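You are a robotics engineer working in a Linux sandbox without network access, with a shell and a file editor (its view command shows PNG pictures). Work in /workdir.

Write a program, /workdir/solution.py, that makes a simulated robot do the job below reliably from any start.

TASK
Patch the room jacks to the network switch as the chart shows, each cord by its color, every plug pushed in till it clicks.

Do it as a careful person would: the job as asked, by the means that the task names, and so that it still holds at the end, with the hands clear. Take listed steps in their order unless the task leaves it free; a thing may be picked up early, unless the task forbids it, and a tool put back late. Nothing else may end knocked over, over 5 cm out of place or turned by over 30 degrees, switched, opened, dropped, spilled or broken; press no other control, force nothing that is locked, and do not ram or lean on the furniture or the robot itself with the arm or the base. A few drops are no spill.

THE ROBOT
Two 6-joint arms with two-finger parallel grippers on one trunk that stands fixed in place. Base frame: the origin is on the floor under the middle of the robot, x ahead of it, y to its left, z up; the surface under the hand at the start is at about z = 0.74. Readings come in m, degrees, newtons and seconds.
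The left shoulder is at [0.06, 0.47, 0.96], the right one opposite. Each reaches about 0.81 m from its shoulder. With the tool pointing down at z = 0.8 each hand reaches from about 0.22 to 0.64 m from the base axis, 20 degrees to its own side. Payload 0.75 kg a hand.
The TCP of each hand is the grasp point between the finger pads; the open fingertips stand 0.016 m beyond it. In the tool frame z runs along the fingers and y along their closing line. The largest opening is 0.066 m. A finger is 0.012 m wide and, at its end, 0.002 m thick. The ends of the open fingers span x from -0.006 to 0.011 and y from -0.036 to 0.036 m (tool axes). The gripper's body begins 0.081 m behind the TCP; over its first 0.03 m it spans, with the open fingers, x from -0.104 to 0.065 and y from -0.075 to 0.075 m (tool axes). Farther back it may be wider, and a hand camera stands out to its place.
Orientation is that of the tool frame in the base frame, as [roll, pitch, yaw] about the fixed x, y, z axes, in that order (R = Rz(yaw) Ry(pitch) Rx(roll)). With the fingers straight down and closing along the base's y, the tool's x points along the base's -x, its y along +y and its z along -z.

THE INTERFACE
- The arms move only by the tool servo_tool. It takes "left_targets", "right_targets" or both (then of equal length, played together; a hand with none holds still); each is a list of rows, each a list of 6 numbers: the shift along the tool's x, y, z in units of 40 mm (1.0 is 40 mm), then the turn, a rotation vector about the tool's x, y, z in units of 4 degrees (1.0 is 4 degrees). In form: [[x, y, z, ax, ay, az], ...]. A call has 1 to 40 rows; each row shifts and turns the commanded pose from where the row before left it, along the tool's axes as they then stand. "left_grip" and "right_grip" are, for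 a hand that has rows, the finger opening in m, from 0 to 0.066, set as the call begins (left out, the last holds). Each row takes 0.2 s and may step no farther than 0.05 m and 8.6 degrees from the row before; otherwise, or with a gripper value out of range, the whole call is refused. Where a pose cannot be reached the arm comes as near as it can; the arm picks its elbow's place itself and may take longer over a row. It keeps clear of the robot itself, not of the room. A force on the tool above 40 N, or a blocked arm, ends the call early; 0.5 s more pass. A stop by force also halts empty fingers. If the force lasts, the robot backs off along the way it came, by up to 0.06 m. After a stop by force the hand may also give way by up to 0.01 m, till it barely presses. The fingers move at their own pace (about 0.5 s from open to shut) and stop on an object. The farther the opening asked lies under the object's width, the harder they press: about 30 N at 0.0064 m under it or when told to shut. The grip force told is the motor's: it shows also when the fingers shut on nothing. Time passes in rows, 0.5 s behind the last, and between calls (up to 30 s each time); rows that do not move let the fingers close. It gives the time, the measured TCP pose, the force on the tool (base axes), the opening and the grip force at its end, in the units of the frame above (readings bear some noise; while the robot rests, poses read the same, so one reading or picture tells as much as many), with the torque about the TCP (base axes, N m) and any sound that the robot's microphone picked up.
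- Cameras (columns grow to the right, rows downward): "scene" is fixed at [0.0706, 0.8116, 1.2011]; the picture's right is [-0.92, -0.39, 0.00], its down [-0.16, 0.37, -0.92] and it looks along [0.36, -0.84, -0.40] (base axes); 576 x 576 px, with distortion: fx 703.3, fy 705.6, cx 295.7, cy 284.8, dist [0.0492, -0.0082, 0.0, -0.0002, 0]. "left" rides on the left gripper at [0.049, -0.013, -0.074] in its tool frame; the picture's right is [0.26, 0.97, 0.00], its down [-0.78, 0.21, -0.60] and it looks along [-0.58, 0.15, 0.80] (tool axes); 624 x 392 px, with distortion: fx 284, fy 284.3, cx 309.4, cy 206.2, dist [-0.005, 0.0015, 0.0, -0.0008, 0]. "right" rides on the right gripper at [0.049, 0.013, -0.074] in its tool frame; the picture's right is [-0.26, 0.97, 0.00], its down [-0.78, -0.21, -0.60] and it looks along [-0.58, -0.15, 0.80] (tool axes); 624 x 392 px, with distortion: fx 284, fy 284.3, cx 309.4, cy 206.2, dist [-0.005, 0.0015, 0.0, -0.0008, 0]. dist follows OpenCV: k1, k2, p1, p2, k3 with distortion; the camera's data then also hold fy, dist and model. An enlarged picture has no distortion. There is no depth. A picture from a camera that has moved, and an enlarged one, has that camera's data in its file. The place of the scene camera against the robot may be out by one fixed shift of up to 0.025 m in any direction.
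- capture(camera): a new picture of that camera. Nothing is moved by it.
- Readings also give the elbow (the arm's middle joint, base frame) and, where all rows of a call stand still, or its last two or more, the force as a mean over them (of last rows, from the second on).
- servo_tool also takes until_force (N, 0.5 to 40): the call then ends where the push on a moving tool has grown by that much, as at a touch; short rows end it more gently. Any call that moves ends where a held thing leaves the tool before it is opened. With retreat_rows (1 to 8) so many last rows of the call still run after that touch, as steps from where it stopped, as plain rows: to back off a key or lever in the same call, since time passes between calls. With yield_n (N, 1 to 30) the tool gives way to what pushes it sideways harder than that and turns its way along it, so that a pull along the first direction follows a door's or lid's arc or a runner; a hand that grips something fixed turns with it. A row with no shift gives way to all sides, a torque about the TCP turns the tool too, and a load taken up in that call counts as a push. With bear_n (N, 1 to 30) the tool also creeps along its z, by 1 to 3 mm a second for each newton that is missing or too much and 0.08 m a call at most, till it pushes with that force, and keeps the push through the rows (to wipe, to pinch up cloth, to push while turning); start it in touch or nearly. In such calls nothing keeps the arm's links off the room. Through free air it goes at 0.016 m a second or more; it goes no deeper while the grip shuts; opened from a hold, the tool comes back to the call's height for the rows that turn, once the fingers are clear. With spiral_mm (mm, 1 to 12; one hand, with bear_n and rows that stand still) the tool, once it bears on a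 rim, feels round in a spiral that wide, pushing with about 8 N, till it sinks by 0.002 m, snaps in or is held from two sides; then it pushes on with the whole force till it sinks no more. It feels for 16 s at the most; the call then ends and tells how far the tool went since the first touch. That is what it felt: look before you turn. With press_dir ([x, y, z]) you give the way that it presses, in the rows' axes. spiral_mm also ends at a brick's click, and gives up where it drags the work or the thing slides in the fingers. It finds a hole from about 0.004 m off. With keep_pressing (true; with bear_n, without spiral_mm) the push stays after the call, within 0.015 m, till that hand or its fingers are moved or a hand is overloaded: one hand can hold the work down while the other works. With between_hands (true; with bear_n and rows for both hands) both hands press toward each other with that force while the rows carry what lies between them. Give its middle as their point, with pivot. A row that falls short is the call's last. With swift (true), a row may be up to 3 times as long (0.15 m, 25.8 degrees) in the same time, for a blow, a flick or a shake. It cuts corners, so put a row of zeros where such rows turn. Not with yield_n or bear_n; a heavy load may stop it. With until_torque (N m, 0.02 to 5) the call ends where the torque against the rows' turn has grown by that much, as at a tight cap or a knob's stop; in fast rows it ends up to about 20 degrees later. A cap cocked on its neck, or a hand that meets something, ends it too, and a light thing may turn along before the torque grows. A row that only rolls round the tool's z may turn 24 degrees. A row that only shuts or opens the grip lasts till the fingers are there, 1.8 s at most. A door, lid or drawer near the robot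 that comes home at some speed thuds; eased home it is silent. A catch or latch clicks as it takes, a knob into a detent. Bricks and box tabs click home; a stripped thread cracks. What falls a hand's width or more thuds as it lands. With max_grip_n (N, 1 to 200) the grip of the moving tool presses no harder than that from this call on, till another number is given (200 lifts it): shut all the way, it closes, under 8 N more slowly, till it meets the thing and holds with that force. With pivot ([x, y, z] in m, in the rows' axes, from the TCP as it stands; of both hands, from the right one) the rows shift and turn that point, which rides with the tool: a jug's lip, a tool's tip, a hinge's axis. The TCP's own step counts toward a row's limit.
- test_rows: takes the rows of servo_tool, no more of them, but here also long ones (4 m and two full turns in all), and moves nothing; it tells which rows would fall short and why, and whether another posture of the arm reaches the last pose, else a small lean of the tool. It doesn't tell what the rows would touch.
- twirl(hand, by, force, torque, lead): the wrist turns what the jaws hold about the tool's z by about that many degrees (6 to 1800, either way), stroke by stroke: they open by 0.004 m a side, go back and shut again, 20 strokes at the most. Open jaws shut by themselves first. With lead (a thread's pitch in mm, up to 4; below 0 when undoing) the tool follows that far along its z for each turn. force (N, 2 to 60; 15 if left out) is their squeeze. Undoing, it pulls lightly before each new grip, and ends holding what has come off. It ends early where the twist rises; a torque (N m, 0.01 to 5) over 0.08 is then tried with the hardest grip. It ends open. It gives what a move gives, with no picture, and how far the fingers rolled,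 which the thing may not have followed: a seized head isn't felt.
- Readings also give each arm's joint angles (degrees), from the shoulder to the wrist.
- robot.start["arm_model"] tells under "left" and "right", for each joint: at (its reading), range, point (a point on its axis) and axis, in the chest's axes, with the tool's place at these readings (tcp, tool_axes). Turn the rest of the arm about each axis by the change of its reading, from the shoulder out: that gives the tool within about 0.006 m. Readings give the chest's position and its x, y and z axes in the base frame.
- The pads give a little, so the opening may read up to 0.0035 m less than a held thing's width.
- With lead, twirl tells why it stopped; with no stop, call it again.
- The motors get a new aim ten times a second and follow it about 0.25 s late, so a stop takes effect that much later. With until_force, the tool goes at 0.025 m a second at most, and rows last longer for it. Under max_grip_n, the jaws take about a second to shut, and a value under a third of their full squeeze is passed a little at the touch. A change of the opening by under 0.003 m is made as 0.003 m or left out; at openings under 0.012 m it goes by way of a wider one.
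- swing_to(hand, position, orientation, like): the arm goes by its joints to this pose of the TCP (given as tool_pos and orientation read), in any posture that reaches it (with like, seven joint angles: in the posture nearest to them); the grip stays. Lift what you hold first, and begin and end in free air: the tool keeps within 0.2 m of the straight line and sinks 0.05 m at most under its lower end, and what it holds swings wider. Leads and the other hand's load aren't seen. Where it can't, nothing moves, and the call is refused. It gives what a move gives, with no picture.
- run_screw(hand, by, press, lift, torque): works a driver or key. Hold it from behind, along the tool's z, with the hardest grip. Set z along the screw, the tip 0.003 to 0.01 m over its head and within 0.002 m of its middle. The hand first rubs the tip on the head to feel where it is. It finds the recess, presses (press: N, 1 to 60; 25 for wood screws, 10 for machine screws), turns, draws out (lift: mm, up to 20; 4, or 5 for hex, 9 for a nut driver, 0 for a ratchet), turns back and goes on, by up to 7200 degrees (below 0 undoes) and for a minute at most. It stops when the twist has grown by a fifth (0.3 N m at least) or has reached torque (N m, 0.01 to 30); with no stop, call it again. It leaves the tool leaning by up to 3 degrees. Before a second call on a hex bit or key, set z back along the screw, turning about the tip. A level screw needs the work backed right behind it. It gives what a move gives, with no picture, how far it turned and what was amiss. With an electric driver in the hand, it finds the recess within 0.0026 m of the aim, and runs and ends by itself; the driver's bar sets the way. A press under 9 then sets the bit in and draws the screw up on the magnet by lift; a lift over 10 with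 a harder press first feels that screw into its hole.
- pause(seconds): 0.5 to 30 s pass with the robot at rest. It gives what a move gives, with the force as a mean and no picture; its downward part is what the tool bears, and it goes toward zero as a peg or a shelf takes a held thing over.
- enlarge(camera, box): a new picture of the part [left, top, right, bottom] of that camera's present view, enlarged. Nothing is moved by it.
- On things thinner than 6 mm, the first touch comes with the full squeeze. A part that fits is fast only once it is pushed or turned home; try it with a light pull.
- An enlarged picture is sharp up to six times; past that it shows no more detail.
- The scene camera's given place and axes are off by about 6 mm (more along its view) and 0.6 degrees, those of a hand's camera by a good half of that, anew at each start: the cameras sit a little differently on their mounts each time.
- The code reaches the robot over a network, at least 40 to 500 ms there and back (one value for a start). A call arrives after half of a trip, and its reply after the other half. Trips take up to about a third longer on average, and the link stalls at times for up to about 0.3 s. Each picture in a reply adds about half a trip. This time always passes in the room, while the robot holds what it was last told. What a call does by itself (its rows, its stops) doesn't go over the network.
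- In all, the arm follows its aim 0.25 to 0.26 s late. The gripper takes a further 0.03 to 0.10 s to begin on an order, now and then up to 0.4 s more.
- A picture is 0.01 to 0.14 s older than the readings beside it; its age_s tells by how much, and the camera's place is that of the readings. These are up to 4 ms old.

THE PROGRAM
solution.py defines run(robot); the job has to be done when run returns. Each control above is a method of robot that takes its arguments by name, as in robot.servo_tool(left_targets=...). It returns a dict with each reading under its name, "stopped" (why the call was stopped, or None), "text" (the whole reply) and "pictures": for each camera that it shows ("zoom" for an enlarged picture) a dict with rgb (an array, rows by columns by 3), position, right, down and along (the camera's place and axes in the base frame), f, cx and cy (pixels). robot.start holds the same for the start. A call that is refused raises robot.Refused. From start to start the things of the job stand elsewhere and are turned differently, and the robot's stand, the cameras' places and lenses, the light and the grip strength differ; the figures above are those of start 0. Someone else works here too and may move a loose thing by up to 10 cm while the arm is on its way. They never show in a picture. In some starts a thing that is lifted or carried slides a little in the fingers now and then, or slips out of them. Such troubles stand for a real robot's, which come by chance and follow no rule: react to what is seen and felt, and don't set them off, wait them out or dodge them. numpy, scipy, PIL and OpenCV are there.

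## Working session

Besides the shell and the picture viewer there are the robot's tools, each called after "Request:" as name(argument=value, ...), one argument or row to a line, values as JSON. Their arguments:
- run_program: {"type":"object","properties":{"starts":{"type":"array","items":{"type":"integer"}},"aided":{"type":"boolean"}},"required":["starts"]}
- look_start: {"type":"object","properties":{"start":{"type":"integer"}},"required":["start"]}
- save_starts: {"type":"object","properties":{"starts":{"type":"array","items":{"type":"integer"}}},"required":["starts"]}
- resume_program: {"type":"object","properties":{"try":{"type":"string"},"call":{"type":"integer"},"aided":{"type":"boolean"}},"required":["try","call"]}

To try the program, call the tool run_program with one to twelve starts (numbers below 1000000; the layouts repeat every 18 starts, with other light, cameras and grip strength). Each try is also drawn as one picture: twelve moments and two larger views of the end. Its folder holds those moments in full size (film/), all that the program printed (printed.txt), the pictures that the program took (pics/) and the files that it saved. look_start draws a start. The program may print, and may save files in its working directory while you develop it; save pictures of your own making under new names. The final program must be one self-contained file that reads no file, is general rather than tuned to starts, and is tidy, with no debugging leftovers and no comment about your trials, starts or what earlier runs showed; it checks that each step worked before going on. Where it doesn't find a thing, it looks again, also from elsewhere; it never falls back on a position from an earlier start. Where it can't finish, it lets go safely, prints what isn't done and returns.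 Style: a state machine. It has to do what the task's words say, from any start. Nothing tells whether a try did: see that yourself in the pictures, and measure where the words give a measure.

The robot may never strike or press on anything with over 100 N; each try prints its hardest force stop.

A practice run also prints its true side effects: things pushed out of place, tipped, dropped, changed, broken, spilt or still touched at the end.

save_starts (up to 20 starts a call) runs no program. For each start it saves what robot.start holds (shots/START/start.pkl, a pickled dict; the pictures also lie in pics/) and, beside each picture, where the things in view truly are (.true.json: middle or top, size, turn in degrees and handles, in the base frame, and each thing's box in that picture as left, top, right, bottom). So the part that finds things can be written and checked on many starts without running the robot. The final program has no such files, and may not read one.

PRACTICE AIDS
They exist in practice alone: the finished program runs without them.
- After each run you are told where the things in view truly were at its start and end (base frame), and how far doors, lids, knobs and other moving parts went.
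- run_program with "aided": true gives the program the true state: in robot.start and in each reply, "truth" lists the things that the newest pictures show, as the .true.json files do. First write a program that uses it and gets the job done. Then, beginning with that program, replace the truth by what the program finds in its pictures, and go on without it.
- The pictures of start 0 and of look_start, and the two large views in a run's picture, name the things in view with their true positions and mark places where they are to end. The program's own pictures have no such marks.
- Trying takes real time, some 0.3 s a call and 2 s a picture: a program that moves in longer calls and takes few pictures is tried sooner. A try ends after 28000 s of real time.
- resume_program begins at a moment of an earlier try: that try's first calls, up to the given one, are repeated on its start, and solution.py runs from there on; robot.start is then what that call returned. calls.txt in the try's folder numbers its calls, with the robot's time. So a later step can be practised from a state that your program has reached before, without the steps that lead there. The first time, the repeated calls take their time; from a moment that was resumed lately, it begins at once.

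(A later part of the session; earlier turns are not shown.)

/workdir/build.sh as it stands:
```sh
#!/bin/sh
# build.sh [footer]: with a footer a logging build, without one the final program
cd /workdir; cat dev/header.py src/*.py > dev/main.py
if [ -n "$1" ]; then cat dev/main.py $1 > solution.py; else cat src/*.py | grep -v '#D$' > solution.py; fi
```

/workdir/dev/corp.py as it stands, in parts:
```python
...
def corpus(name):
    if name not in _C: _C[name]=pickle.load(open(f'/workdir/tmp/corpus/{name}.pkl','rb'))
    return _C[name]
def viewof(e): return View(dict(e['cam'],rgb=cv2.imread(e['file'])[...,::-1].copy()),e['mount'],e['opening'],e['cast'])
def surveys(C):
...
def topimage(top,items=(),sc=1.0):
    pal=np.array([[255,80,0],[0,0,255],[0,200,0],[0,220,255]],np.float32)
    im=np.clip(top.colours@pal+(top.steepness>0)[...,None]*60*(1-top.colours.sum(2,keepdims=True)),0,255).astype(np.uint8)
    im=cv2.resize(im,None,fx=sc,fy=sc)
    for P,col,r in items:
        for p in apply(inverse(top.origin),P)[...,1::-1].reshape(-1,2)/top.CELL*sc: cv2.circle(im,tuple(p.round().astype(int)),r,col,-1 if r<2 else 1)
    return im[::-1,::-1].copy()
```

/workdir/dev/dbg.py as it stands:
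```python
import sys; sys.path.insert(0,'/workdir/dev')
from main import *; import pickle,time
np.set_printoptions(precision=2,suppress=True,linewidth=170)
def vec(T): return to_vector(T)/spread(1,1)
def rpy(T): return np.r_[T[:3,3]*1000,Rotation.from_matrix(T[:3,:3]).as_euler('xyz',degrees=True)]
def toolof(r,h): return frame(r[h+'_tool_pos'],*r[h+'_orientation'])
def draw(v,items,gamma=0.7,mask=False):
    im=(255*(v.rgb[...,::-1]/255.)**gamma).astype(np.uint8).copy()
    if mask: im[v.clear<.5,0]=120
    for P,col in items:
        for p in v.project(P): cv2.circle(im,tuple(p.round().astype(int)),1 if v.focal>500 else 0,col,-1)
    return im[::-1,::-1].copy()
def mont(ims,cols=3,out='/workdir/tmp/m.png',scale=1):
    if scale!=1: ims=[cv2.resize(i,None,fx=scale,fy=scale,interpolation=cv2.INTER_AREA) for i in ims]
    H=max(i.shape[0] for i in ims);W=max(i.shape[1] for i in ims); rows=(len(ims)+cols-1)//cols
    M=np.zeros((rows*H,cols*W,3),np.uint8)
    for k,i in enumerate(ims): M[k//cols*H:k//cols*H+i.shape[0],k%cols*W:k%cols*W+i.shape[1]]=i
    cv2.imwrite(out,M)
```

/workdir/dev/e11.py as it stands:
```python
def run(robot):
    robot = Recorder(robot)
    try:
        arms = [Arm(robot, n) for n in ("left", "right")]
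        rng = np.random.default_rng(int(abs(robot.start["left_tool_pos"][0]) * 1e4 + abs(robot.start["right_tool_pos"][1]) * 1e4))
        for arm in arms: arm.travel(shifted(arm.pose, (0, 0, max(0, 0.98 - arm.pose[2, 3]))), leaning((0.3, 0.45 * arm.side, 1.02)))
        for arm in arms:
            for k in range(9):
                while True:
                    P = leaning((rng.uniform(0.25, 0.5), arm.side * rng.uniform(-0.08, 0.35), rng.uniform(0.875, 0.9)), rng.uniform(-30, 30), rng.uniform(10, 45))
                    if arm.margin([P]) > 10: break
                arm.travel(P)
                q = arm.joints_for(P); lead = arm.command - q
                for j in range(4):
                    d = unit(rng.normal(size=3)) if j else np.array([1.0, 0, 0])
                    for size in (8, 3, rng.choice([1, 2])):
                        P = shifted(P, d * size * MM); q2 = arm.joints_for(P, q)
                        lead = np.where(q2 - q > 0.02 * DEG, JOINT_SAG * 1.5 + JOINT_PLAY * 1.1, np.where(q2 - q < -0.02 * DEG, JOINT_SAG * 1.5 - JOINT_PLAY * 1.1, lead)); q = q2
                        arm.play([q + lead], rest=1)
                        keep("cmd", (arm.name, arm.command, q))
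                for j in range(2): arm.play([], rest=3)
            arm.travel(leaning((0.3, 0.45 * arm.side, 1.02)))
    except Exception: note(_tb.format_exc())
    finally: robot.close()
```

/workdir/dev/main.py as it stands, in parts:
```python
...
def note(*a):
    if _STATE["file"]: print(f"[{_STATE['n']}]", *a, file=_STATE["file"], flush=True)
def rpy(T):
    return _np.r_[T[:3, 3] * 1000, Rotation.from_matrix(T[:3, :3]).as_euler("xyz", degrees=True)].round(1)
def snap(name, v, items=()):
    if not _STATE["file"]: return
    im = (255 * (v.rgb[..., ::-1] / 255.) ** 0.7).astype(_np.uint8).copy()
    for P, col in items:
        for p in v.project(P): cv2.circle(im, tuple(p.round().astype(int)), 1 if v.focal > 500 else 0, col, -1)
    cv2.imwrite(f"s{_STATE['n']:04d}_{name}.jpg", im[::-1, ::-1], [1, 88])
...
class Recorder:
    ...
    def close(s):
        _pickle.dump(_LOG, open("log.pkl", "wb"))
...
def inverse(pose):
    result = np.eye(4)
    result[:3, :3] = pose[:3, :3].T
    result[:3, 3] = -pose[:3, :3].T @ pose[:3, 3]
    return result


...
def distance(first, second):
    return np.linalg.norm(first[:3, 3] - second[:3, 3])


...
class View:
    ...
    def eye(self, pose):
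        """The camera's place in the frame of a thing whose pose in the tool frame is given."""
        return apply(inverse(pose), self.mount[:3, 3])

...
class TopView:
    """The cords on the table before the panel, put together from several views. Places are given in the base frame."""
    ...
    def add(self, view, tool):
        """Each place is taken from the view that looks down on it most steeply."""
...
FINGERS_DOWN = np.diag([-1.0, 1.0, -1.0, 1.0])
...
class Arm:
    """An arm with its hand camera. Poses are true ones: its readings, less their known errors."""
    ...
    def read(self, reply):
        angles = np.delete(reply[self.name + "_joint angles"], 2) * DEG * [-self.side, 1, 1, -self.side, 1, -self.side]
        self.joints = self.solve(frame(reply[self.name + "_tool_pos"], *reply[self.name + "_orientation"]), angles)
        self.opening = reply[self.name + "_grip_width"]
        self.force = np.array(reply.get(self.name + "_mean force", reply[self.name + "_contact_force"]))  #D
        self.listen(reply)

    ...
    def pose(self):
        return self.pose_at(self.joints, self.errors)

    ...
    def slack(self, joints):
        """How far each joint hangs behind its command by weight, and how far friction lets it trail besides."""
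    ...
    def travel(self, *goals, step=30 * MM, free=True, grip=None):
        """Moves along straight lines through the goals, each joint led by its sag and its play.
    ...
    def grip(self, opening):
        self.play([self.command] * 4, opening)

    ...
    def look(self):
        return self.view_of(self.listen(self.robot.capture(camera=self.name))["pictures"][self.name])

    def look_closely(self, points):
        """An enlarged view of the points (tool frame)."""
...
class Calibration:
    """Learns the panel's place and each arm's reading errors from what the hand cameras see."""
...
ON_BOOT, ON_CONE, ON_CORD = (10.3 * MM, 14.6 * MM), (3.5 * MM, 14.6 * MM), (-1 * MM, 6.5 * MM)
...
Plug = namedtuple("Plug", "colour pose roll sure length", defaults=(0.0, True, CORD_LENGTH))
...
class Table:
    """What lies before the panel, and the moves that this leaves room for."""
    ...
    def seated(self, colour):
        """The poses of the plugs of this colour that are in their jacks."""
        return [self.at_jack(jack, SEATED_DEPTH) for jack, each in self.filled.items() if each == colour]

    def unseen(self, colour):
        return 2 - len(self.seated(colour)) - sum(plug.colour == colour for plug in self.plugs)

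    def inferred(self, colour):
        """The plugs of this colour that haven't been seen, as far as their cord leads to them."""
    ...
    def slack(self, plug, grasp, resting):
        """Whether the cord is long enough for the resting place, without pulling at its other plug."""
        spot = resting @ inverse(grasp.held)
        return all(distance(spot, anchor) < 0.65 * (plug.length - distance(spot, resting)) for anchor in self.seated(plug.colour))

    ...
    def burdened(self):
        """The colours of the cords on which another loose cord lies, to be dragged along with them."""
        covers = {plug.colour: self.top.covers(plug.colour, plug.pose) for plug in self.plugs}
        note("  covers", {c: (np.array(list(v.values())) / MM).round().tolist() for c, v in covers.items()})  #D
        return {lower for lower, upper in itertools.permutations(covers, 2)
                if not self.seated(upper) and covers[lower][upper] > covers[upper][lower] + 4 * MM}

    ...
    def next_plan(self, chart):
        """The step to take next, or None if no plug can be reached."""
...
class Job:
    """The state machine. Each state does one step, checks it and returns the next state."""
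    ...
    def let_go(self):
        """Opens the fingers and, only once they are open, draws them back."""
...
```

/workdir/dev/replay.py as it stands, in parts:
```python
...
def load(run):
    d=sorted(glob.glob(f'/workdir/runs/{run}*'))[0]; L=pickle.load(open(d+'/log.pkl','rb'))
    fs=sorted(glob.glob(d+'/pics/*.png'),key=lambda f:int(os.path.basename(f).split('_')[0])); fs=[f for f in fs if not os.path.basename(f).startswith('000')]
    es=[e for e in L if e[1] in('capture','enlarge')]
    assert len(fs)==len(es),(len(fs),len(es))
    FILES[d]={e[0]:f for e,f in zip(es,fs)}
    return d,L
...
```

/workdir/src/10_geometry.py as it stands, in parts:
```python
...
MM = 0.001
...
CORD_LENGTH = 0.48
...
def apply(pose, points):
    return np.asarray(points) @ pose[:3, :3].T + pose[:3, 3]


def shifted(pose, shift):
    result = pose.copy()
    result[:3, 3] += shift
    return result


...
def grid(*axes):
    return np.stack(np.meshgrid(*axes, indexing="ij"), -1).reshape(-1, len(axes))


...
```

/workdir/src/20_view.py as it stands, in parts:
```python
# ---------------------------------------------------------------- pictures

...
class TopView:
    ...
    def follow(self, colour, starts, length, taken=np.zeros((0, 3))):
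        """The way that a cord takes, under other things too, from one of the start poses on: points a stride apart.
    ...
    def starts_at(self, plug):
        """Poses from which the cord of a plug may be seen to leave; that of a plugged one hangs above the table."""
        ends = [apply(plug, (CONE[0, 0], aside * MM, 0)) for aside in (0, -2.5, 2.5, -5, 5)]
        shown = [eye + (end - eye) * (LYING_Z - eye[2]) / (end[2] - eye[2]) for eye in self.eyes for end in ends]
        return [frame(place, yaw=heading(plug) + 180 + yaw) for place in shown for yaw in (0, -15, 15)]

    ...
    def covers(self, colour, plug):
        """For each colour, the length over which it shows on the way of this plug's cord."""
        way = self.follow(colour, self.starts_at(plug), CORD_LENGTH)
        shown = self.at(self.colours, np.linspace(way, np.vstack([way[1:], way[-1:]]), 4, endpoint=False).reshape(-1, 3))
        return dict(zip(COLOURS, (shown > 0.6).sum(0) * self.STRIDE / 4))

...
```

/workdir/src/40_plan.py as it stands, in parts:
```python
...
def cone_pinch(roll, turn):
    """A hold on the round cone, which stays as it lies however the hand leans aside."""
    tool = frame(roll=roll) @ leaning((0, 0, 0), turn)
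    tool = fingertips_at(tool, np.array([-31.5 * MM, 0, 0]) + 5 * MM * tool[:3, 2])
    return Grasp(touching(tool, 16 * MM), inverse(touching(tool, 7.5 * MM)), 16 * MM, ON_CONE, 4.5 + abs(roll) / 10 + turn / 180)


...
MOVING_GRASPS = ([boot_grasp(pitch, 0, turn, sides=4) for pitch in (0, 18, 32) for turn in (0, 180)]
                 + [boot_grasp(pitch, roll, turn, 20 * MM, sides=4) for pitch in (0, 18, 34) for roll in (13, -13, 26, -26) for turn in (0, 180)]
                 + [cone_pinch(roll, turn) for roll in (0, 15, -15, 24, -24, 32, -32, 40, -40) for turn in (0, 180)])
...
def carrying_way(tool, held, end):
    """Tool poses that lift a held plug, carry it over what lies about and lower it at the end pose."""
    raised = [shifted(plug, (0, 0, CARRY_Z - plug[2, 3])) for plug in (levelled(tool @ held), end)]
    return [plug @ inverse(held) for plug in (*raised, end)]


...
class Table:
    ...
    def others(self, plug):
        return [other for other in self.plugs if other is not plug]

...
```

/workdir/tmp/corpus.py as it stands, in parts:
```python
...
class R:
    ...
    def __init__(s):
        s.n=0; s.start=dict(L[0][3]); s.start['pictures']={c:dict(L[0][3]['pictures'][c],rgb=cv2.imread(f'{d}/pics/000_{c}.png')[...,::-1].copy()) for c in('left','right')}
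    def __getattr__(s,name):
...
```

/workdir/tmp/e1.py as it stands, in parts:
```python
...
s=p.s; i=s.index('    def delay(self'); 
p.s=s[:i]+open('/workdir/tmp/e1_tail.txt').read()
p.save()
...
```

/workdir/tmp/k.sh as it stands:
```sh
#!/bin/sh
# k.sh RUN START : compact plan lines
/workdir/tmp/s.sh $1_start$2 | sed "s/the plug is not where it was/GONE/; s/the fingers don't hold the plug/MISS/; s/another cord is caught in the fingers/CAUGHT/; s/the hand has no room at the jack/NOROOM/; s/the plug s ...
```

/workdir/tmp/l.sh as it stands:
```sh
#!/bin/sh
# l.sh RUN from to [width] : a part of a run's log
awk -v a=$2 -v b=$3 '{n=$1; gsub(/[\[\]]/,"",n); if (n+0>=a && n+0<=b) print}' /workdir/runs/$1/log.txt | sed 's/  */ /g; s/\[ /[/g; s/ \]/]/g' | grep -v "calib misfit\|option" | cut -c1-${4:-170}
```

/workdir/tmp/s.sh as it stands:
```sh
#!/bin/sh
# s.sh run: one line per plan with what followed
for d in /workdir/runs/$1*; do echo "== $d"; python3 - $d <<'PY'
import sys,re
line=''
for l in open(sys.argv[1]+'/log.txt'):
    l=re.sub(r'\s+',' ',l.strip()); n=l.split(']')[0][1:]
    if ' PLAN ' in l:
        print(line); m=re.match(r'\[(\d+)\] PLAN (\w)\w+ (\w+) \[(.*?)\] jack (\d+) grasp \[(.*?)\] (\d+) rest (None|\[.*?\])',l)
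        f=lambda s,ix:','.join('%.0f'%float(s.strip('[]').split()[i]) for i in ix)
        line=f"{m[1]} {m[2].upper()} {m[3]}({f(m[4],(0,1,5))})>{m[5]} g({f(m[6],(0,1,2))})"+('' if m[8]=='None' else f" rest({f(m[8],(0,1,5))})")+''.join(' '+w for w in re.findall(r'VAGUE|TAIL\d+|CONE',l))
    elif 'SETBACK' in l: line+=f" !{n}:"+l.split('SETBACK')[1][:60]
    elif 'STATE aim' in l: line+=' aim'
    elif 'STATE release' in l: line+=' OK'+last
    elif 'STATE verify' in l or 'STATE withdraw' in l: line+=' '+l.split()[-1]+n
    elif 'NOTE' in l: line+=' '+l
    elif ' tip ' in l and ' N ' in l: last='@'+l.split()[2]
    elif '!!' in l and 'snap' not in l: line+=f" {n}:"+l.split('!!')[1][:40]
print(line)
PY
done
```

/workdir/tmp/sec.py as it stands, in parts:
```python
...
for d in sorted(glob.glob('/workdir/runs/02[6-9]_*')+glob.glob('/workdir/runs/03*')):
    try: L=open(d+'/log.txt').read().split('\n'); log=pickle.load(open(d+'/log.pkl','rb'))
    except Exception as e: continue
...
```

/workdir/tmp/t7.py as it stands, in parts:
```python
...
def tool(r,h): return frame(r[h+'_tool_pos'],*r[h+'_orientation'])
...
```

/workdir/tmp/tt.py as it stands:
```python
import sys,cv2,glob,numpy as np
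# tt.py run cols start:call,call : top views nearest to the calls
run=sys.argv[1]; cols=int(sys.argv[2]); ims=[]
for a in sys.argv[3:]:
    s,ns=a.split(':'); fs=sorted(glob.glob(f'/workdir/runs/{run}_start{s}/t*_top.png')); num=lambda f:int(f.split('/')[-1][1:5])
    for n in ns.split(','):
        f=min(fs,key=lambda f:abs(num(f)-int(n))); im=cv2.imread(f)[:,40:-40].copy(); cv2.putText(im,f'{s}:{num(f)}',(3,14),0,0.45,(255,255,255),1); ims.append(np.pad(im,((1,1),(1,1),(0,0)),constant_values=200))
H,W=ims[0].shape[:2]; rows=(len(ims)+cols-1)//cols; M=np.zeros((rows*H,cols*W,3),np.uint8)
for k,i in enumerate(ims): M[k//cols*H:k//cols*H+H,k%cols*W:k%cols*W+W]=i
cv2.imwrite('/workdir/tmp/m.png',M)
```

```bash
cd /workdir; sed -i "s/VAGUE|TAIL\\\\d+|CONE/VAGUE|ROLL-?\\\\d+|TAIL\\\\d+|CONE/" tmp/s.sh; cat > dev/mkresume.py <<'EOF'
# mkresume.py BUDGET RUN_startS:call ... : a footer that restores the job's state at those moments
import sys; sys.path.insert(0,'/workdir/dev')
from dbg import *
import glob
out={}
for a in sys.argv[2:]:
    name,call=a.split(':'); call=int(call); d='/workdir/runs/'+name; log=pickle.load(open(d+'/log.pkl','rb'))
    class R: start=dict(log[0][3]); 
    R.start['pictures']={c:dict(log[0][3]['pictures'][c],rgb=cv2.imread(f'{d}/pics/000_{c}.png')[...,::-1].copy()) for c in('left','right')}
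    arms=[Arm(R,n) for n in('left','right')]
    tab=[o for n,k,nm,o in log if k=='keep' and nm=='table' and n<=call][-1]
    t=[r['t'] for n,k,_,r in log if k!='keep' and n<=call and 't' in r][-1]
    out[a]=dict(t=t,panel=tab[0].tolist(),filled=tab[1],errors=[e.tolist() for e in tab[4]],mount=[x.mount.tolist() for x in arms],cast=[list(map(float,x.cast)) for x in arms],shoulder=[x.shoulder.tolist() for x in arms],
        pos=[r['left_tool_pos']+r['right_tool_pos'] for n,k,_,r in log if k!='keep' and n<=call and 'left_tool_pos' in r][-1])
    print(a,t,tab[1])
open('/workdir/dev/res.py','w').write('_MOMENTS = '+repr(out)+'\n_STATE["most"] = '+sys.argv[1]+'''
def resumed(robot):
    robot = Recorder(robot); here = np.r_[robot.start["left_tool_pos"], robot.start["right_tool_pos"]]
    name, m = min(_MOMENTS.items(), key=lambda each: np.linalg.norm(here - each[1]["pos"])); note("RESUMED", name)
    def init(arm, robot, side):
        k = ("left", "right").index(side)
        arm.robot, arm.name, arm.side, arm.clicked = robot, side, 1 - 2 * k, False
        arm.shoulder, arm.errors, arm.mount, arm.cast = (np.array(m[key][k]) for key in ("shoulder", "errors", "mount", "cast"))
        arm.read(robot.start); arm.command = arm.joints + arm.slack(arm.joints)[0]; arm.lens = arm.look()
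    Arm.__init__ = init
    job = Job(robot); job.calibration = c = Calibration(job.arms, np.array(m["panel"])); job.table = Table(job.arms, c)
    c.state[3:] = np.ravel(m["errors"]); c.covariance[:3] *= 1e-4; c.covariance[3:] *= 0.03
    job.table.filled, job.plans = dict(m["filled"]), 1
    job.chart = {'blue': (0, 6), 'red': (1, 8), 'green': (3, 7), 'yellow': (5, 10)}
    job.arm = min(job.arms, key=lambda arm: arm.pose[2, 3]); job.find_panel = job.survey
    try: job.run()
    except Budget: note("CUT OFF"); print("cut off")
    finally: robot.close()
run = resumed
''')
EOF
head -3 runs/031_start52/calls.txt; sed -n 500,502p runs/031_start52/calls.txt; tmp/l.sh 031_start52 488 500 80 | grep STATE; tmp/l.sh 031_start61 225 240 80 | grep STATE;  tmp/l.sh 031_start61 600 640 80 | grep STATE;  tmp/l.sh 031_start54 700 720 80 | grep STATE; tmp/l.sh 031_start57 580 595 80 | grep STATE
```

```text
1 3.6 s servo_tool
2 6.7 s servo_tool
3 6.9 s capture
500 975.8 s enlarge
501 980.4 s servo_tool
502 980.6 s capture
[500] STATE choose
[500] STATE recover
[500] STATE survey
[240] STATE choose
[240] STATE peek
[600] STATE survey
[609] STATE choose
[609] STATE peek
[612] STATE approach
[618] STATE take
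[620] STATE lift
[621] STATE lay_down
[625] STATE survey
[635] STATE choose
[635] STATE peek
[638] STATE approach
[703] STATE take
[705] STATE lift
[706] STATE lay_down
[710] STATE survey
[718] STATE choose
[718] STATE peek
[720] STATE recover
[720] STATE survey
[581] STATE survey
[593] STATE choose
[593] STATE peek
```

```bash
cd /workdir; cat > tmp/v2.py <<'EOF'
# v2.py RUN_startS:call ... : plans offline from the survey that ended at that call
import sys; sys.path.insert(0,'/workdir/dev')
from corp import *
import main as M
CH={'blue':(0,6),'red':(1,8),'green':(3,7),'yellow':(5,10)}
def table_at(name,call):
    C=corpus(name); d='/workdir/runs/'+name; log=pickle.load(open(d+'/log.pkl','rb'))
    n,tab=min(((n,o) for n,k,nm,o in log if k=='keep' and nm=='table'),key=lambda e:abs(e[0]-call))
    scans=max((g for g,_ in surveys(C) if g[0]<=n),key=lambda g:g[0]); scans=[k for k in scans if k<=n]
    class R: start=dict(log[0][3])
    R.start['pictures']={c:dict(log[0][3]['pictures'][c],rgb=cv2.imread(f'{d}/pics/000_{c}.png')[...,::-1].copy()) for c in('left','right')}
    arms=[Arm(R,x) for x in('left','right')]
    for a,e in zip(arms,tab[4]): a.errors=e
    t=Table(arms,Calibration(arms,tab[0])); t.filled=dict(tab[1]); t.plugs=[Plug(*p[:4]) for p in tab[2] if p[3]]
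    t.plugs=[p for p in t.plugs if all(distance(p.pose,o)>.03 for o in t.seated(p.colour))]
    t.top=TopView(t.panel)
    for k in scans: t.top.add(viewof(C[k]),C[k]['tool'])
    t.plugs+=[p for c in CH for p in t.inferred(c)]
    return t,n
def line(t,p):
    f=lambda T:','.join('%.0f'%x for x in rpy(inverse(t.panel)@T)[[0,1,5]])
    if not p: return 'NONE'
    g=Rotation.from_matrix((p.grasp.tool@FINGERS_DOWN)[:3,:3]).as_euler('XYZ',degrees=True).round()
    return f"{p.arm.name[0]} {p.plug.colour[0]}({f(p.plug.pose)}) roll{p.plug.roll:.0f} len{p.plug.length*1000:.0f} >{p.jack} g{g} {'CORD%.0f'%(1000*distance(p.grasp.spot,np.eye(4))) if p.grasp.widths==ON_CORD else 'CONE' if p.grasp.widths==ON_CONE else ''} {'' if p.resting is None else 'rest '+f(p.resting)} cost {p.cost:.1f}"
if __name__=='__main__':
  for a in sys.argv[1:]:
    name,calls=a.split(':')
    for call in calls.split(','):
        t,n=table_at(name,int(call)); t0=time.time(); b=t.burdened(); p=t.next_plan(CH)
        print(name,n,'unseen',[t.unseen(c) for c in CH],'burdened',b,line(t,p),'%.0fs'%(time.time()-t0),flush=True)
EOF
python3 tmp/v2.py 031_start61:50,240,635,787 031_start54:58,718 031_start57:55,593 031_start58:50 031_start55:50 031_start50:50 2>&1 | tail -20
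```

```text
031_start61 50 unseen [0, 0, 0, 0] burdened set() l g(-52,-179,67) roll-3 len480 >7 g[ -8. -16. -25.]   cost 3.7 5s
031_start61 240 unseen [0, 0, 0, 0] burdened set() l g(-113,-0,97) roll-17 len480 >3 g[ -0. -25.   0.]   cost -1.2 3s
031_start61 635 unseen [0, 0, 0, 0] burdened set() r y(-130,-182,-56) roll90 len480 >10 g[-0.  0.  0.]  rest -137,-346,-105 cost 0.8 1s
031_start61 787 unseen [0, 0, 0, 0] burdened set() r y(-126,-211,-64) roll85 len480 >10 g[ -0. -18.   0.]  rest -137,-346,-105 cost 0.1 1s
031_start54 58 unseen [0, 0, 0, 0] burdened {'yellow', 'blue'} l g(-32,-94,61) roll-5 len480 >7 g[-11. -23. -26.]   cost 3.1 5s
031_start54 718 unseen [0, 0, 0, 0] burdened set() l b(-121,184,100) roll-179 len480 >0 g[ -0. -18.   0.]  rest -98,324,99 cost -0.6 1s
031_start57 55 unseen [0, 0, 0, 0] burdened {'red'} l g(-77,-8,92) roll2 len480 >7 g[-11. -23. -26.]   cost 5.5 5s
031_start57 593 unseen [0, 0, 0, 0] burdened set() l b(-158,115,83) roll60 len480 >6 g[ -0. -18.   0.]  rest -130,140,83 cost 10.2 1s
031_start58 48 unseen [0, 0, 0, 0] burdened {'yellow', 'blue'} l r(-21,105,-64) roll7 len480 >1 g[ 22. -25.   0.]   cost 2.4 6s
031_start55 59 unseen [0, 0, 0, 0] burdened set() l r(-48,53,-118) roll0 len480 >1 g[ -0.  32. 180.]  rest -115,40,-118 cost 4.1 5s
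031_start50 49 unseen [0, 0, 0, 0] burdened set() l r(-67,60,-74) roll0 len480 >1 g[ -0. -18.   0.]   cost 4.0 5s
```

```bash
cd /workdir; cat > tmp/v3.py <<'EOF'
import sys; sys.path.insert(0,'/workdir/tmp')
from v2 import *
ims=[]
for name in sys.argv[1:]:
    C=corpus(name); g=surveys(C)[0][0]; e=C[surveys(C)[0][1]]
    top=TopView(e['panel'])
    for k in g: top.add(viewof(C[k]),C[k]['tool'])
    plugs=[Plug(*p[:4]) for p in e['plugs']]
    cov={p.colour:top.covers(p.colour,p.pose) for p in plugs}
    print(name,int(name.split('start')[1])%18,{c:{k[0]:int(x/MM) for k,x in v.items() if x>0} for c,v in cov.items()})
    im=topimage(top,[(top.follow(p.colour,top.starts_at(p.pose),CORD_LENGTH),(255,255,255),0) for p in {p.colour:p for p in plugs}.values()],1.2)[:220,60:-60]
    cv2.putText(im:=im.copy(),name,(3,200),0,0.5,(255,255,255),1); ims.append(im)
mont(ims,2)
EOF
python3 tmp/v3.py 031_start54 031_start57 031_start58 031_start61 027_start42 027_start45 030_start47 031_start50 027_start35 027_start39
```

```text
031_start54 0 {'red': {'r': 435}, 'green': {'g': 450}, 'blue': {'b': 400, 'g': 27}, 'yellow': {'r': 6, 'y': 427}}
031_start57 3 {'red': {'r': 411, 'y': 18}, 'green': {'b': 18, 'g': 424}, 'blue': {'b': 414, 'g': 15}, 'yellow': {'r': 3, 'y': 430}}
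031_start58 4 {'red': {'r': 138}, 'green': {'g': 475}, 'yellow': {'r': 4, 'y': 400}, 'blue': {'b': 427, 'g': 12}}
031_start61 7 {'red': {'r': 192}, 'green': {'b': 10, 'g': 108}, 'yellow': {'y': 450}, 'blue': {'b': 432, 'g': 10}}
027_start42 6 {'blue': {'b': 438}, 'red': {'r': 196}, 'green': {'b': 13, 'g': 250}, 'yellow': {'y': 154}}
027_start45 9 {'blue': {'b': 444}, 'red': {'r': 414, 'y': 7}, 'yellow': {'y': 438}, 'green': {'g': 180}}
030_start47 11 {'red': {'r': 450}, 'green': {'g': 438}, 'yellow': {'r': 4, 'y': 436}, 'blue': {'b': 382}}
031_start50 14 {'red': {'r': 430}, 'green': {'g': 444}, 'blue': {'b': 438}, 'yellow': {'r': 3, 'y': 420}}
027_start35 17 {'blue': {'b': 432}, 'red': {'r': 418, 'y': 7}, 'green': {}, 'yellow': {'r': 6, 'y': 441}}
027_start39 3 {'blue': {'b': 181, 'g': 6}, 'red': {'r': 412, 'y': 15}, 'green': {'b': 7, 'g': 198}, 'yellow': {'r': 3, 'y': 441}}
```

View /workdir/tmp/m.png

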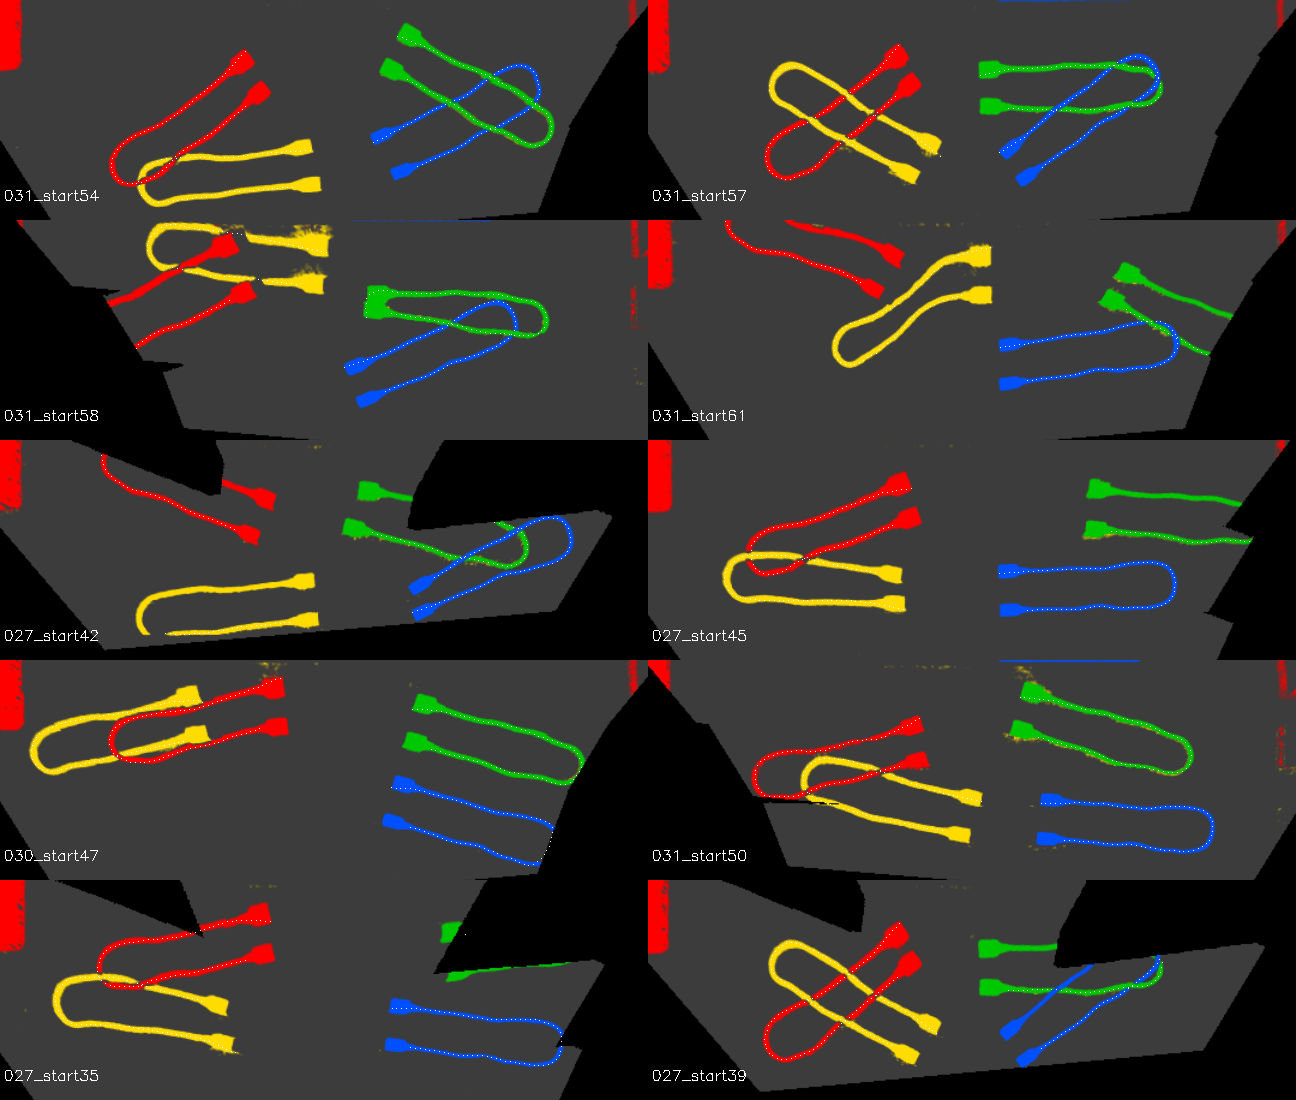

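```bash
cd /workdir; pkill -f corpus.py; python3 dev/mkresume.py 260 031_start52:500 031_start61:635 031_start54:718 031_start57:593 031_start60:500 && ./build.sh dev/res.py && python3 -c "import solution"
```

```text
031_start52:500 972.7 {1: 'red', 8: 'red', 7: 'green', 3: 'green', 6: 'blue', 5: 'yellow', 0: 'blue'}
031_start61:635 1264.0 {7: 'green', 1: 'red', 3: 'green', 5: 'yellow', 6: 'blue', 0: 'blue'}
031_start54:718 1259.6 {7: 'green', 3: 'green', 1: 'red', 8: 'red', 6: 'blue', 5: 'yellow', 10: 'yellow'}
031_start57:593 1355.7 {1: 'red', 8: 'red', 7: 'green', 3: 'green', 5: 'yellow', 10: 'yellow'}
031_start60:500 921.9 {7: 'green', 3: 'green', 1: 'red', 8: 'red', 5: 'yellow', 10: 'yellow'}
```

Request:
resume_program(
  try="031_start61",
  call=635,
)

```text
start 61: the program ran to its end; ended at 1783 s after 260 calls; force stops 1, the hardest at 52 N; side effects: none; picture: runs/032_start61/film.png
truly, at the start (base frame, m): blue patch cord middle [0.263, 0.008, 0.744]; blue plug middle [0.222, 0.129, 0.746], turned 8.0 degrees; blue plug middle [0.27, 0.129, 0.746], turned 8.0 degrees; red patch cord middle [0.404, 0.394, 0.743]; red plug middle [0.338, 0.293, 0.746], turned 150.0 degrees; red plug middle [0.38, 0.269, 0.746], turned 150.0 degrees; green patch cord middle [0.291, -0.118, 0.743]; green plug middle [0.325, 0.002, 0.747], turned -29.0 degrees; green plug middle [0.359, -0.016, 0.746], turned -24.0 degrees; yellow patch cord middle [0.309, 0.269, 0.743]; yellow plug middle [0.332, 0.161, 0.746], turned -179.0 degrees; yellow plug middle [0.38, 0.162, 0.746], turned -179.0 degrees; beige star tile middle [0.32, -0.235, 0.745], turned -89.0 degrees; black and red corner tile middle [0.41, -0.235, 0.745], turned -88.0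 degrees; black border strip middle [0.235, -0.265, 0.747], turned -90.0 degrees; chrome sleeve middle [0.26, 0.58, 0.763], turned -90.0 degrees
truly, at the end (base frame, m): blue patch cord middle [0.306, 0.237, 0.767]; blue plug middle [0.403, 0.35, 0.79], turned -89.0 degrees; blue plug middle [0.403, 0.12, 0.79], turned -91.0 degrees; red patch cord middle [0.217, 0.316, 0.72]; red plug middle [0.403, 0.32, 0.79], turned -91.0 degrees; green patch cord middle [0.312, 0.181, 0.77]; green plug middle [0.403, 0.091, 0.79], turned -92.0 degrees; green plug middle [0.403, 0.259, 0.79], turned -89.0 degrees; yellow patch cord middle [0.275, 0.308, 0.756]; yellow plug middle [0.402, 0.2, 0.79], turned -90.0 degrees; yellow plug middle [0.262, 0.51, 0.749], turned 8.0 degrees; tile layout board middle [0.415, -0.51, 0.75], turned -90.0 degrees; plain red tile middle [0.32, -0.32, 0.745], turned -3.0 degrees; black and red corner tile middle [0.41, -0.32, 0.745], turned -87.0 degrees; black border strip middle [0.235, -0.265, 0.747], turned -90.0 degrees; beige star tile middle [0.32, -0.235, 0.745], turned -89.0 degrees
cut off
```

```bash
cd /workdir; tmp/k.sh 032 61 | cut -c1-1500; python3 tmp/tt.py 032 3 61:$(ls runs/032_start61/t*_top.png | sed 's/.*\/t0*//; s/_top.png//' | tr '\n' ',' | sed 's/,$//')
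```

```text
== /workdir/runs/032_start61||20 R y(-129,-184,-55)>10 g(0,0,0) (-137,-346,-105) ROLL90|54 R y(-96,-176,-46)>10 g(0,0,0) (-137,-346,-105) ROLL90|90 R y(-91,-180,-46)>10 g(0,0,0) (-137,-346,-105) ROLL88 CONE|128 R y(-127,-310,-88)>10 g(0,-18,0) (-137,-346,-105) ROLL-179|163 L y(-126,-311,-88)>10 g(10,-7,22) (-162,395,88) ROLL-179 TAIL47|199 L y(-140,346,63)>10 g(0,-18,0) (-115,280,63) ROLL90|202 L y(-144,327,63)>10 g(13,-18,0) (-130,-80,63) ROLL91|237 L y(-182,-59,98)>10 g(16,-10,3) (-180,391,111) ROLL-154 TAIL45|
```

View /workdir/tmp/m.png

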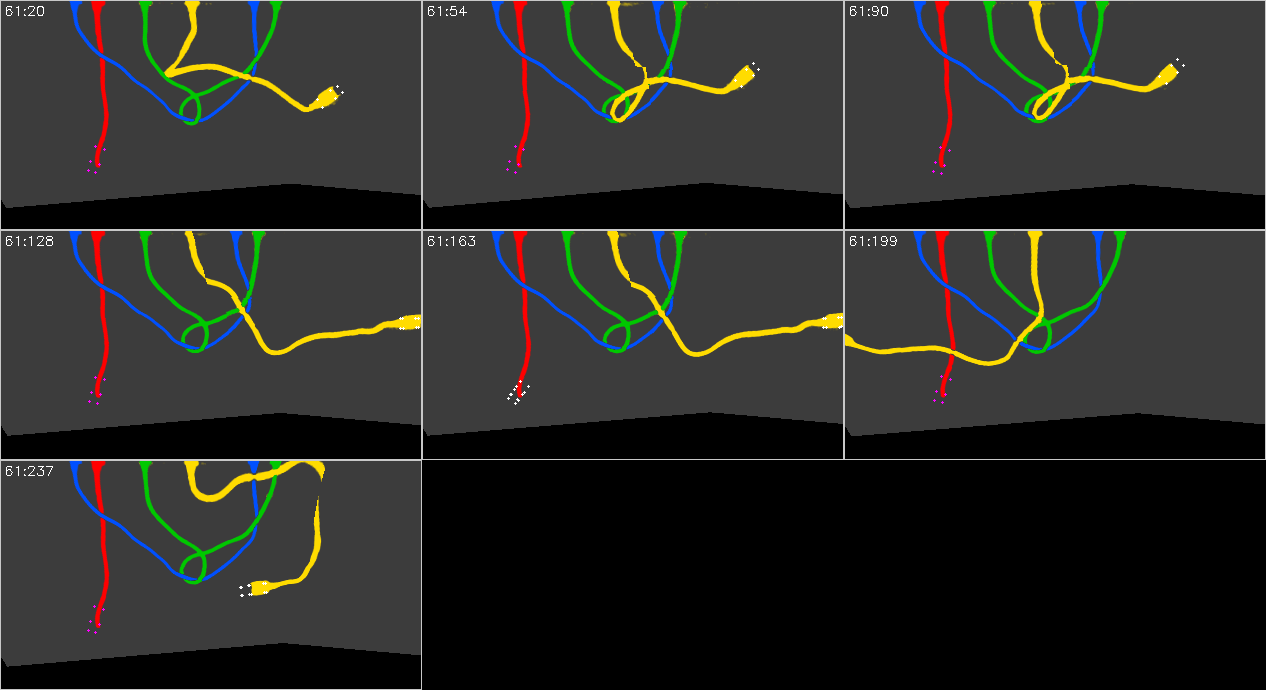

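```bash
cd /workdir; stat -c '%y %n' runs/032_start61/solution.py runs/032_start61/log.txt runs/032_start61/t0020_top.png runs/032_start61/t0237_top.png runs/032_start61/film.png; tmp/l.sh 032_start61 20 130 150 | grep -v "panel\|travel\|far end\|covers\|word" | head -70; ls runs/032_start61/s0*.jpg | sed 's/.*\///' | grep -v scan | tr '\n' ' '; cat tmp/jj.py
```

```text
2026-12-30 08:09:54.129380079 +0000 runs/032_start61/solution.py
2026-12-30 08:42:22.764217360 +0000 runs/032_start61/log.txt
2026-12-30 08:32:51.999854871 +0000 runs/032_start61/t0020_top.png
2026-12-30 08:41:02.319259236 +0000 runs/032_start61/t0237_top.png
1970-01-01 00:00:00.000000000 +0000 runs/032_start61/film.png
[20] STATE choose
[20] PLAN right yellow [-128.7 -183.9 -43.6 0. 0. -55.4] jack 10 grasp [-0. 0. 0.] 22 rest [-137.2 -345.9 -43.6 0. 0. -105.] 0.9 ROLL90 
[20] STATE peek
[22] sight plug [3.5 3.6 2.1 -3.1 -0. -3.7] 0.99 0.99 None
[23] way in [0. 0. 0. 42.] 0.0 plain 0.0 False
[23] STATE approach
[25] sight plug [-1.8 -0.1 -0.4 1.5 0.1 -3.4] 0.9 0.99 None
[27] sight plug [0.2 -0.9 -0.2 0.8 0. 2.9] 0.9 0.99 None
[29] sight plug [-0.4 -0.6 -0.3 -0.1 -0. -0.1] 0.88 1.0 None
[29] STATE take
[30] landed [0.2 0.1 0.] [-0.7 -3.4 -1.1]
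[31] pressed [-0.5 -0.7 -1.3] [8.7 16.41 -5.35]
[32] closed 0.0118 [-1.1 -0.7 -1.] [7.96 14.69 -0.81]
[32] STATE lift
[33] STATE lay_down
[34] covered [0. 0. 0. 0. 0.]
[37] STATE survey
[41] plug yellow [22.4 70.1 -48.5 -5.8 2.7 40.7] 0.08 0.52
[42] plug yellow [-95.9 -176. -39.5 89.8 5. -45.6] 0.92 0.78
[50] plug red [17.9 186.2 -56.4 177.6 0. 36.7] 0.29 0.41
[54] STATE choose
[54] PLAN right yellow [-95.8 -176.2 -43.6 0. 0. -45.6] jack 10 grasp [-0. 0. 0.] 22 rest [-137.2 -345.9 -43.6 0. 0. -105.] -14.7 ROLL90 
[54] STATE peek
[57] sight plug [1.2 4.6 1.1 -0.5 0.1 -4.4] 0.99 1.0 None
[58] way in [0. 0. 0. 42.] 0.0 plain 0.0 False
[58] STATE approach
[60] sight plug [-1.7 -2. -0.6 0.9 0.2 -6.4] 0.94 1.0 None
[62] sight plug [-0.2 -0.6 0.1 -0. -0. 0.] 0.88 1.0 None
[64] sight plug [0.3 -0.3 -0.3 -0.3 -0.1 0.2] 0.82 1.0 None
[64] STATE take
[65] landed [1.2 0.9 0.1] [8.1 11.9 -1.6]
[66] pressed [-1.4 -0.8 -2.2] [7.54 9.37 6.71]
[67] closed 0.0118 [-2.1 -1.5 -2.3] [0.04 -1.59 6.18]
[67] STATE lift
[68] STATE lay_down
[69] covered [0. 0. 0. 0. 0.]
[72] STATE survey
[76] plug yellow [-1.9 28.8 -5.7 80.9 14.1 12.4] 0.66 0.44
[77] plug yellow [-90.7 -179.6 -46.1 88.2 4.4 -46.4] 0.78 0.79
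[85] plug red [17.5 186.5 -57. -179.1 -6.4 39.4] 0.29 0.4
[90] plug red [-233.5 168.8 -56.2 45.1 54.6 139.] 0.57 0.53
[90] STATE choose
[90] PLAN right yellow [-90.7 -179.7 -43.6 0. 0. -46.4] jack 10 grasp [-0. 0. 0.] 16 rest [-137.2 -345.9 -43.6 0. 0. -105.] 1.2 ROLL88 CONE
[90] STATE peek
[93] sight plug [-2.2 5.3 2.6 -0.7 0.4 -6.] 0.93 0.98 None
[94] way in [0. 0. 0. 42.] 0.0 plain 0.0 False
[94] STATE approach
[96] sight plug [-1.3 -3. -0.6 2.4 0.6 -4.9] 0.95 1.0 None
[98] sight plug [-0.2 -0.3 -0.6 0.3 -0.3 -1.3] 0.89 1.0 None
[100] sight plug [-0. -0.3 -0.2 0. -0.1 0.3] 0.93 1.0 None
[100] STATE take
[101] landed [1.3 0.3 1.5] [-3. -5.7 -0.6]
[102] pressed [0.5 -0.8 -1.6] [1.86 2.39 3.38]
[103] closed 0.0112 [0. -1.9 -2.] [-4.61 -9.04 4.2]
[103] STATE lift
[104] STATE lay_down
[105] covered [0. 0. 0. 0. 0.]
[108] STATE survey
[112] plug red [8.2 164.6 -32.4 -178.2 7.8 -63.2] 0.08 0.48
[113] plug yellow [16.8 36.9 -39.9 2.5 4.1 -47.] 0.08 0.5
[116] plug yellow [-126.6 -309.9 -35.3 -179.1 -16. -87.5] 0.9 0.99
[122] plug red [19.4 188.6 -56.5 -178.1 -1.4 41.9] 0.29 0.49
[123] plug red [-5.1 -376.4 -25.8 172.4 4.6 -30.3] 0.4 0.27
[128] plug red [-235.4 187.3 -90.5 49.3 52.6 144.7] 0.53 0.6
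[128] STATE choose
[128] PLAN right yellow [-126.6 -309.8 -35.3 0. -16. -87.5] jack 10 grasp [-0. -18. 0.] 22 rest [-137.2 -345.9 -43.6 0. 0. -105.] -11.0 ROLL-179 
[128] STATE peek
s0005_plug.jpg s0006_plug.jpg s0007_plug.jpg s0010_plug.jpg s0016_plug.jpg s0022_sight.jpg s0023_way.jpg s0025_sight.jpg s0027_sight.jpg s0029_sight.jpg s0041_plug.jpg s0042_plug.jpg s0050_plug.jpg s0057_sight.jpg s0058_way.jpg s0060_sight.jpg s0062_sight.jpg s0064_sight.jpg s0076_plug.jpg s0077_plug.jpg s0085_plug.jpg s0090_plug.jpg s0093_sight.jpg s0094_way.jpg s0096_sight.jpg s0098_sight.jpg s0100_sight.jpg s0112_plug.jpg s0113_plug.jpg s0116_plug.jpg s0122_plug.jpg s0123_plug.jpg s0128_plug.jpg s0131_sight.jpg s0132_way.jpg s0134_sight.jpg s0136_sight.jpg s0138_sight.jpg s0149_plug.jpg s0152_plug.jpg s0158_plug.jpg s0163_plug.jpg s0165_cord.jpg s0166_way.jpg s0168_cord.jpg s0170_cord.jpg s0172_cord.jpg s0185_plug.jpg s0186_plug.jpg s0189_plug.jpg s0192_plug.jpg s0202_sight.jpg s0204_sight.jpg s0205_way.jpg s0207_sight.jpg s0209_sight.jpg s0211_sight.jpg s0223_plug.jpg s0224_plug.jpg s0227_plug.jpg s0230_plug.jpg s0240_cord.jpg s0241_way.jpg s0243_cord.jpg s0245_cord.jpg s0247_cord.jpg s0260_plug.jpg import sys,cv2,glob,numpy as np
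# jj.py run cols scale start:call[:name] ... : montage over several starts
run=sys.argv[1]; cols=int(sys.argv[2]); sc=float(sys.argv[3]); ims=[]
for a in sys.argv[4:]:
    p=a.split(':'); d=sorted(glob.glob(f'/workdir/runs/{run}_start{p[0]}'))[0]
    for n in p[1].split(','):
        if n[0]=='p':
            sys.path.insert(0,'/workdir/dev'); import replay; replay.load(f'{run}_start{p[0]}'); fs=[replay.FILES[d][int(n[1:])]]
        else: fs=sorted(glob.glob(f'{d}/s{int(n):04d}_*.jpg'))[:1]
        for f in fs:
            im=cv2.imread(f)
            if '/pics/' in f: im=(255*(im/255.)**.7).astype(np.uint8)[::-1,::-1].copy()
            if sc!=1: im=cv2.resize(im,None,fx=sc,fy=sc,interpolation=cv2.INTER_AREA if sc<1 else cv2.INTER_CUBIC)
            cv2.putText(im,p[0]+':'+f.split('/')[-1][:-4],(3,14),0,0.5,(0,255,255),1); ims.append(im)
H=max(i.shape[0] for i in ims);W=max(i.shape[1] for i in ims); rows=(len(ims)+cols-1)//cols
M=np.zeros((rows*H,cols*W,3),np.uint8)
for k,i in enumerate(ims): M[k//cols*H:k//cols*H+i.shape[0],k%cols*W:k%cols*W+i.shape[1]]=i
cv2.imwrite('/workdir/tmp/m.png',M)
```

View /workdir/runs/032_start61/film.png

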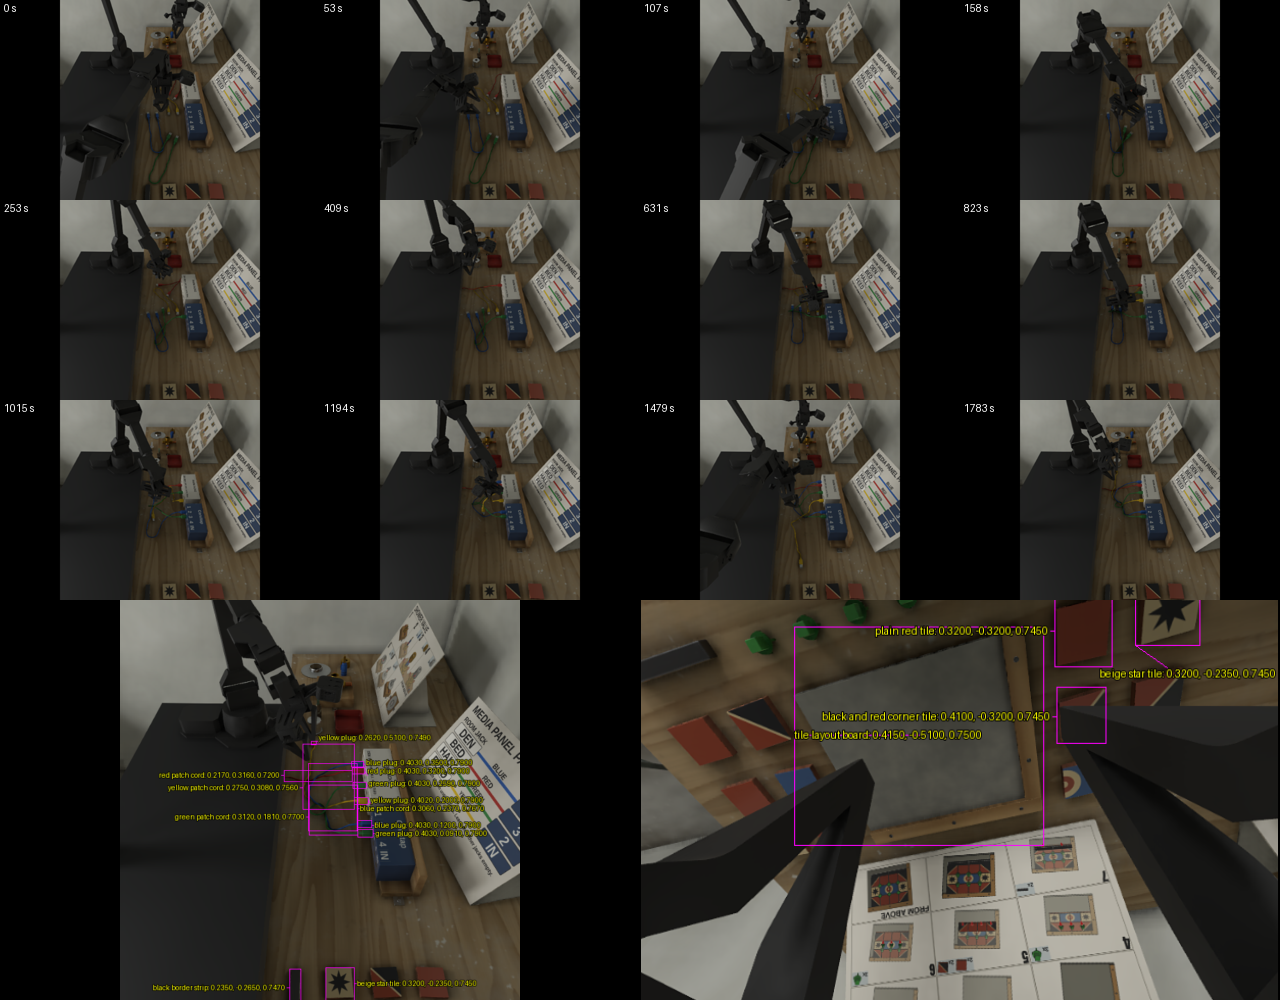

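```bash
cd /workdir; sed -i 's/np.array(\[-31.5 \* MM, 0, 0\])/np.array([-33 * MM, 0, 0])/' src/40_plan.py; python3 dev/mkresume.py 110 031_start61:635 >/dev/null; cat dev/res.py > dev/exp.py; cat >> dev/exp.py <<'EOF'
_MOMENTS["031_start61:635"]["filled"][8] = "red"
_holds = Table.holds
Table.holds = lambda self, plug: (lambda h: h)([x for x in _only(self, plug)])
def _only(self, plug):
    global MOVING_GRASPS
    keep_ = MOVING_GRASPS; MOVING_GRASPS = [g for g in keep_ if g.widths == ON_CONE]; tp = self.tail_pinches; self.tail_pinches = lambda p: []
    try: return _holds(self, plug)
    finally: MOVING_GRASPS = keep_; del self.tail_pinches
def _lay(self):
    arm = self.arm
    def shot(tag):
        v = arm.look_closely(apply(self.held, grid([-50, 20], [-15, 15], [-10, 10]) * MM)); snap(tag, v); note("  shot", tag, arm.opening, arm.force)
    shot("lifted")
    way = carrying_way(arm.pose, self.held, shifted(self.plan.resting, (0, 0, 3 * MM)))
    arm.travel(*way[:2], step=15 * MM, free=False); shot("far")
    self.robot.pause(seconds=5); shot("far5")
    arm.travel(way[2], step=15 * MM, free=False); shot("down")
    held = self.held; arm.grip(22 * MM); shot("open")
    self.let_go()
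    self.table.plugs = self.table.others(self.plan.plug); self.table.tried.append(self.plan)
    return self.survey
Job.lay_down = _lay
EOF
./build.sh dev/exp.py && python3 -c "import solution"
```

```text
(no output)
```

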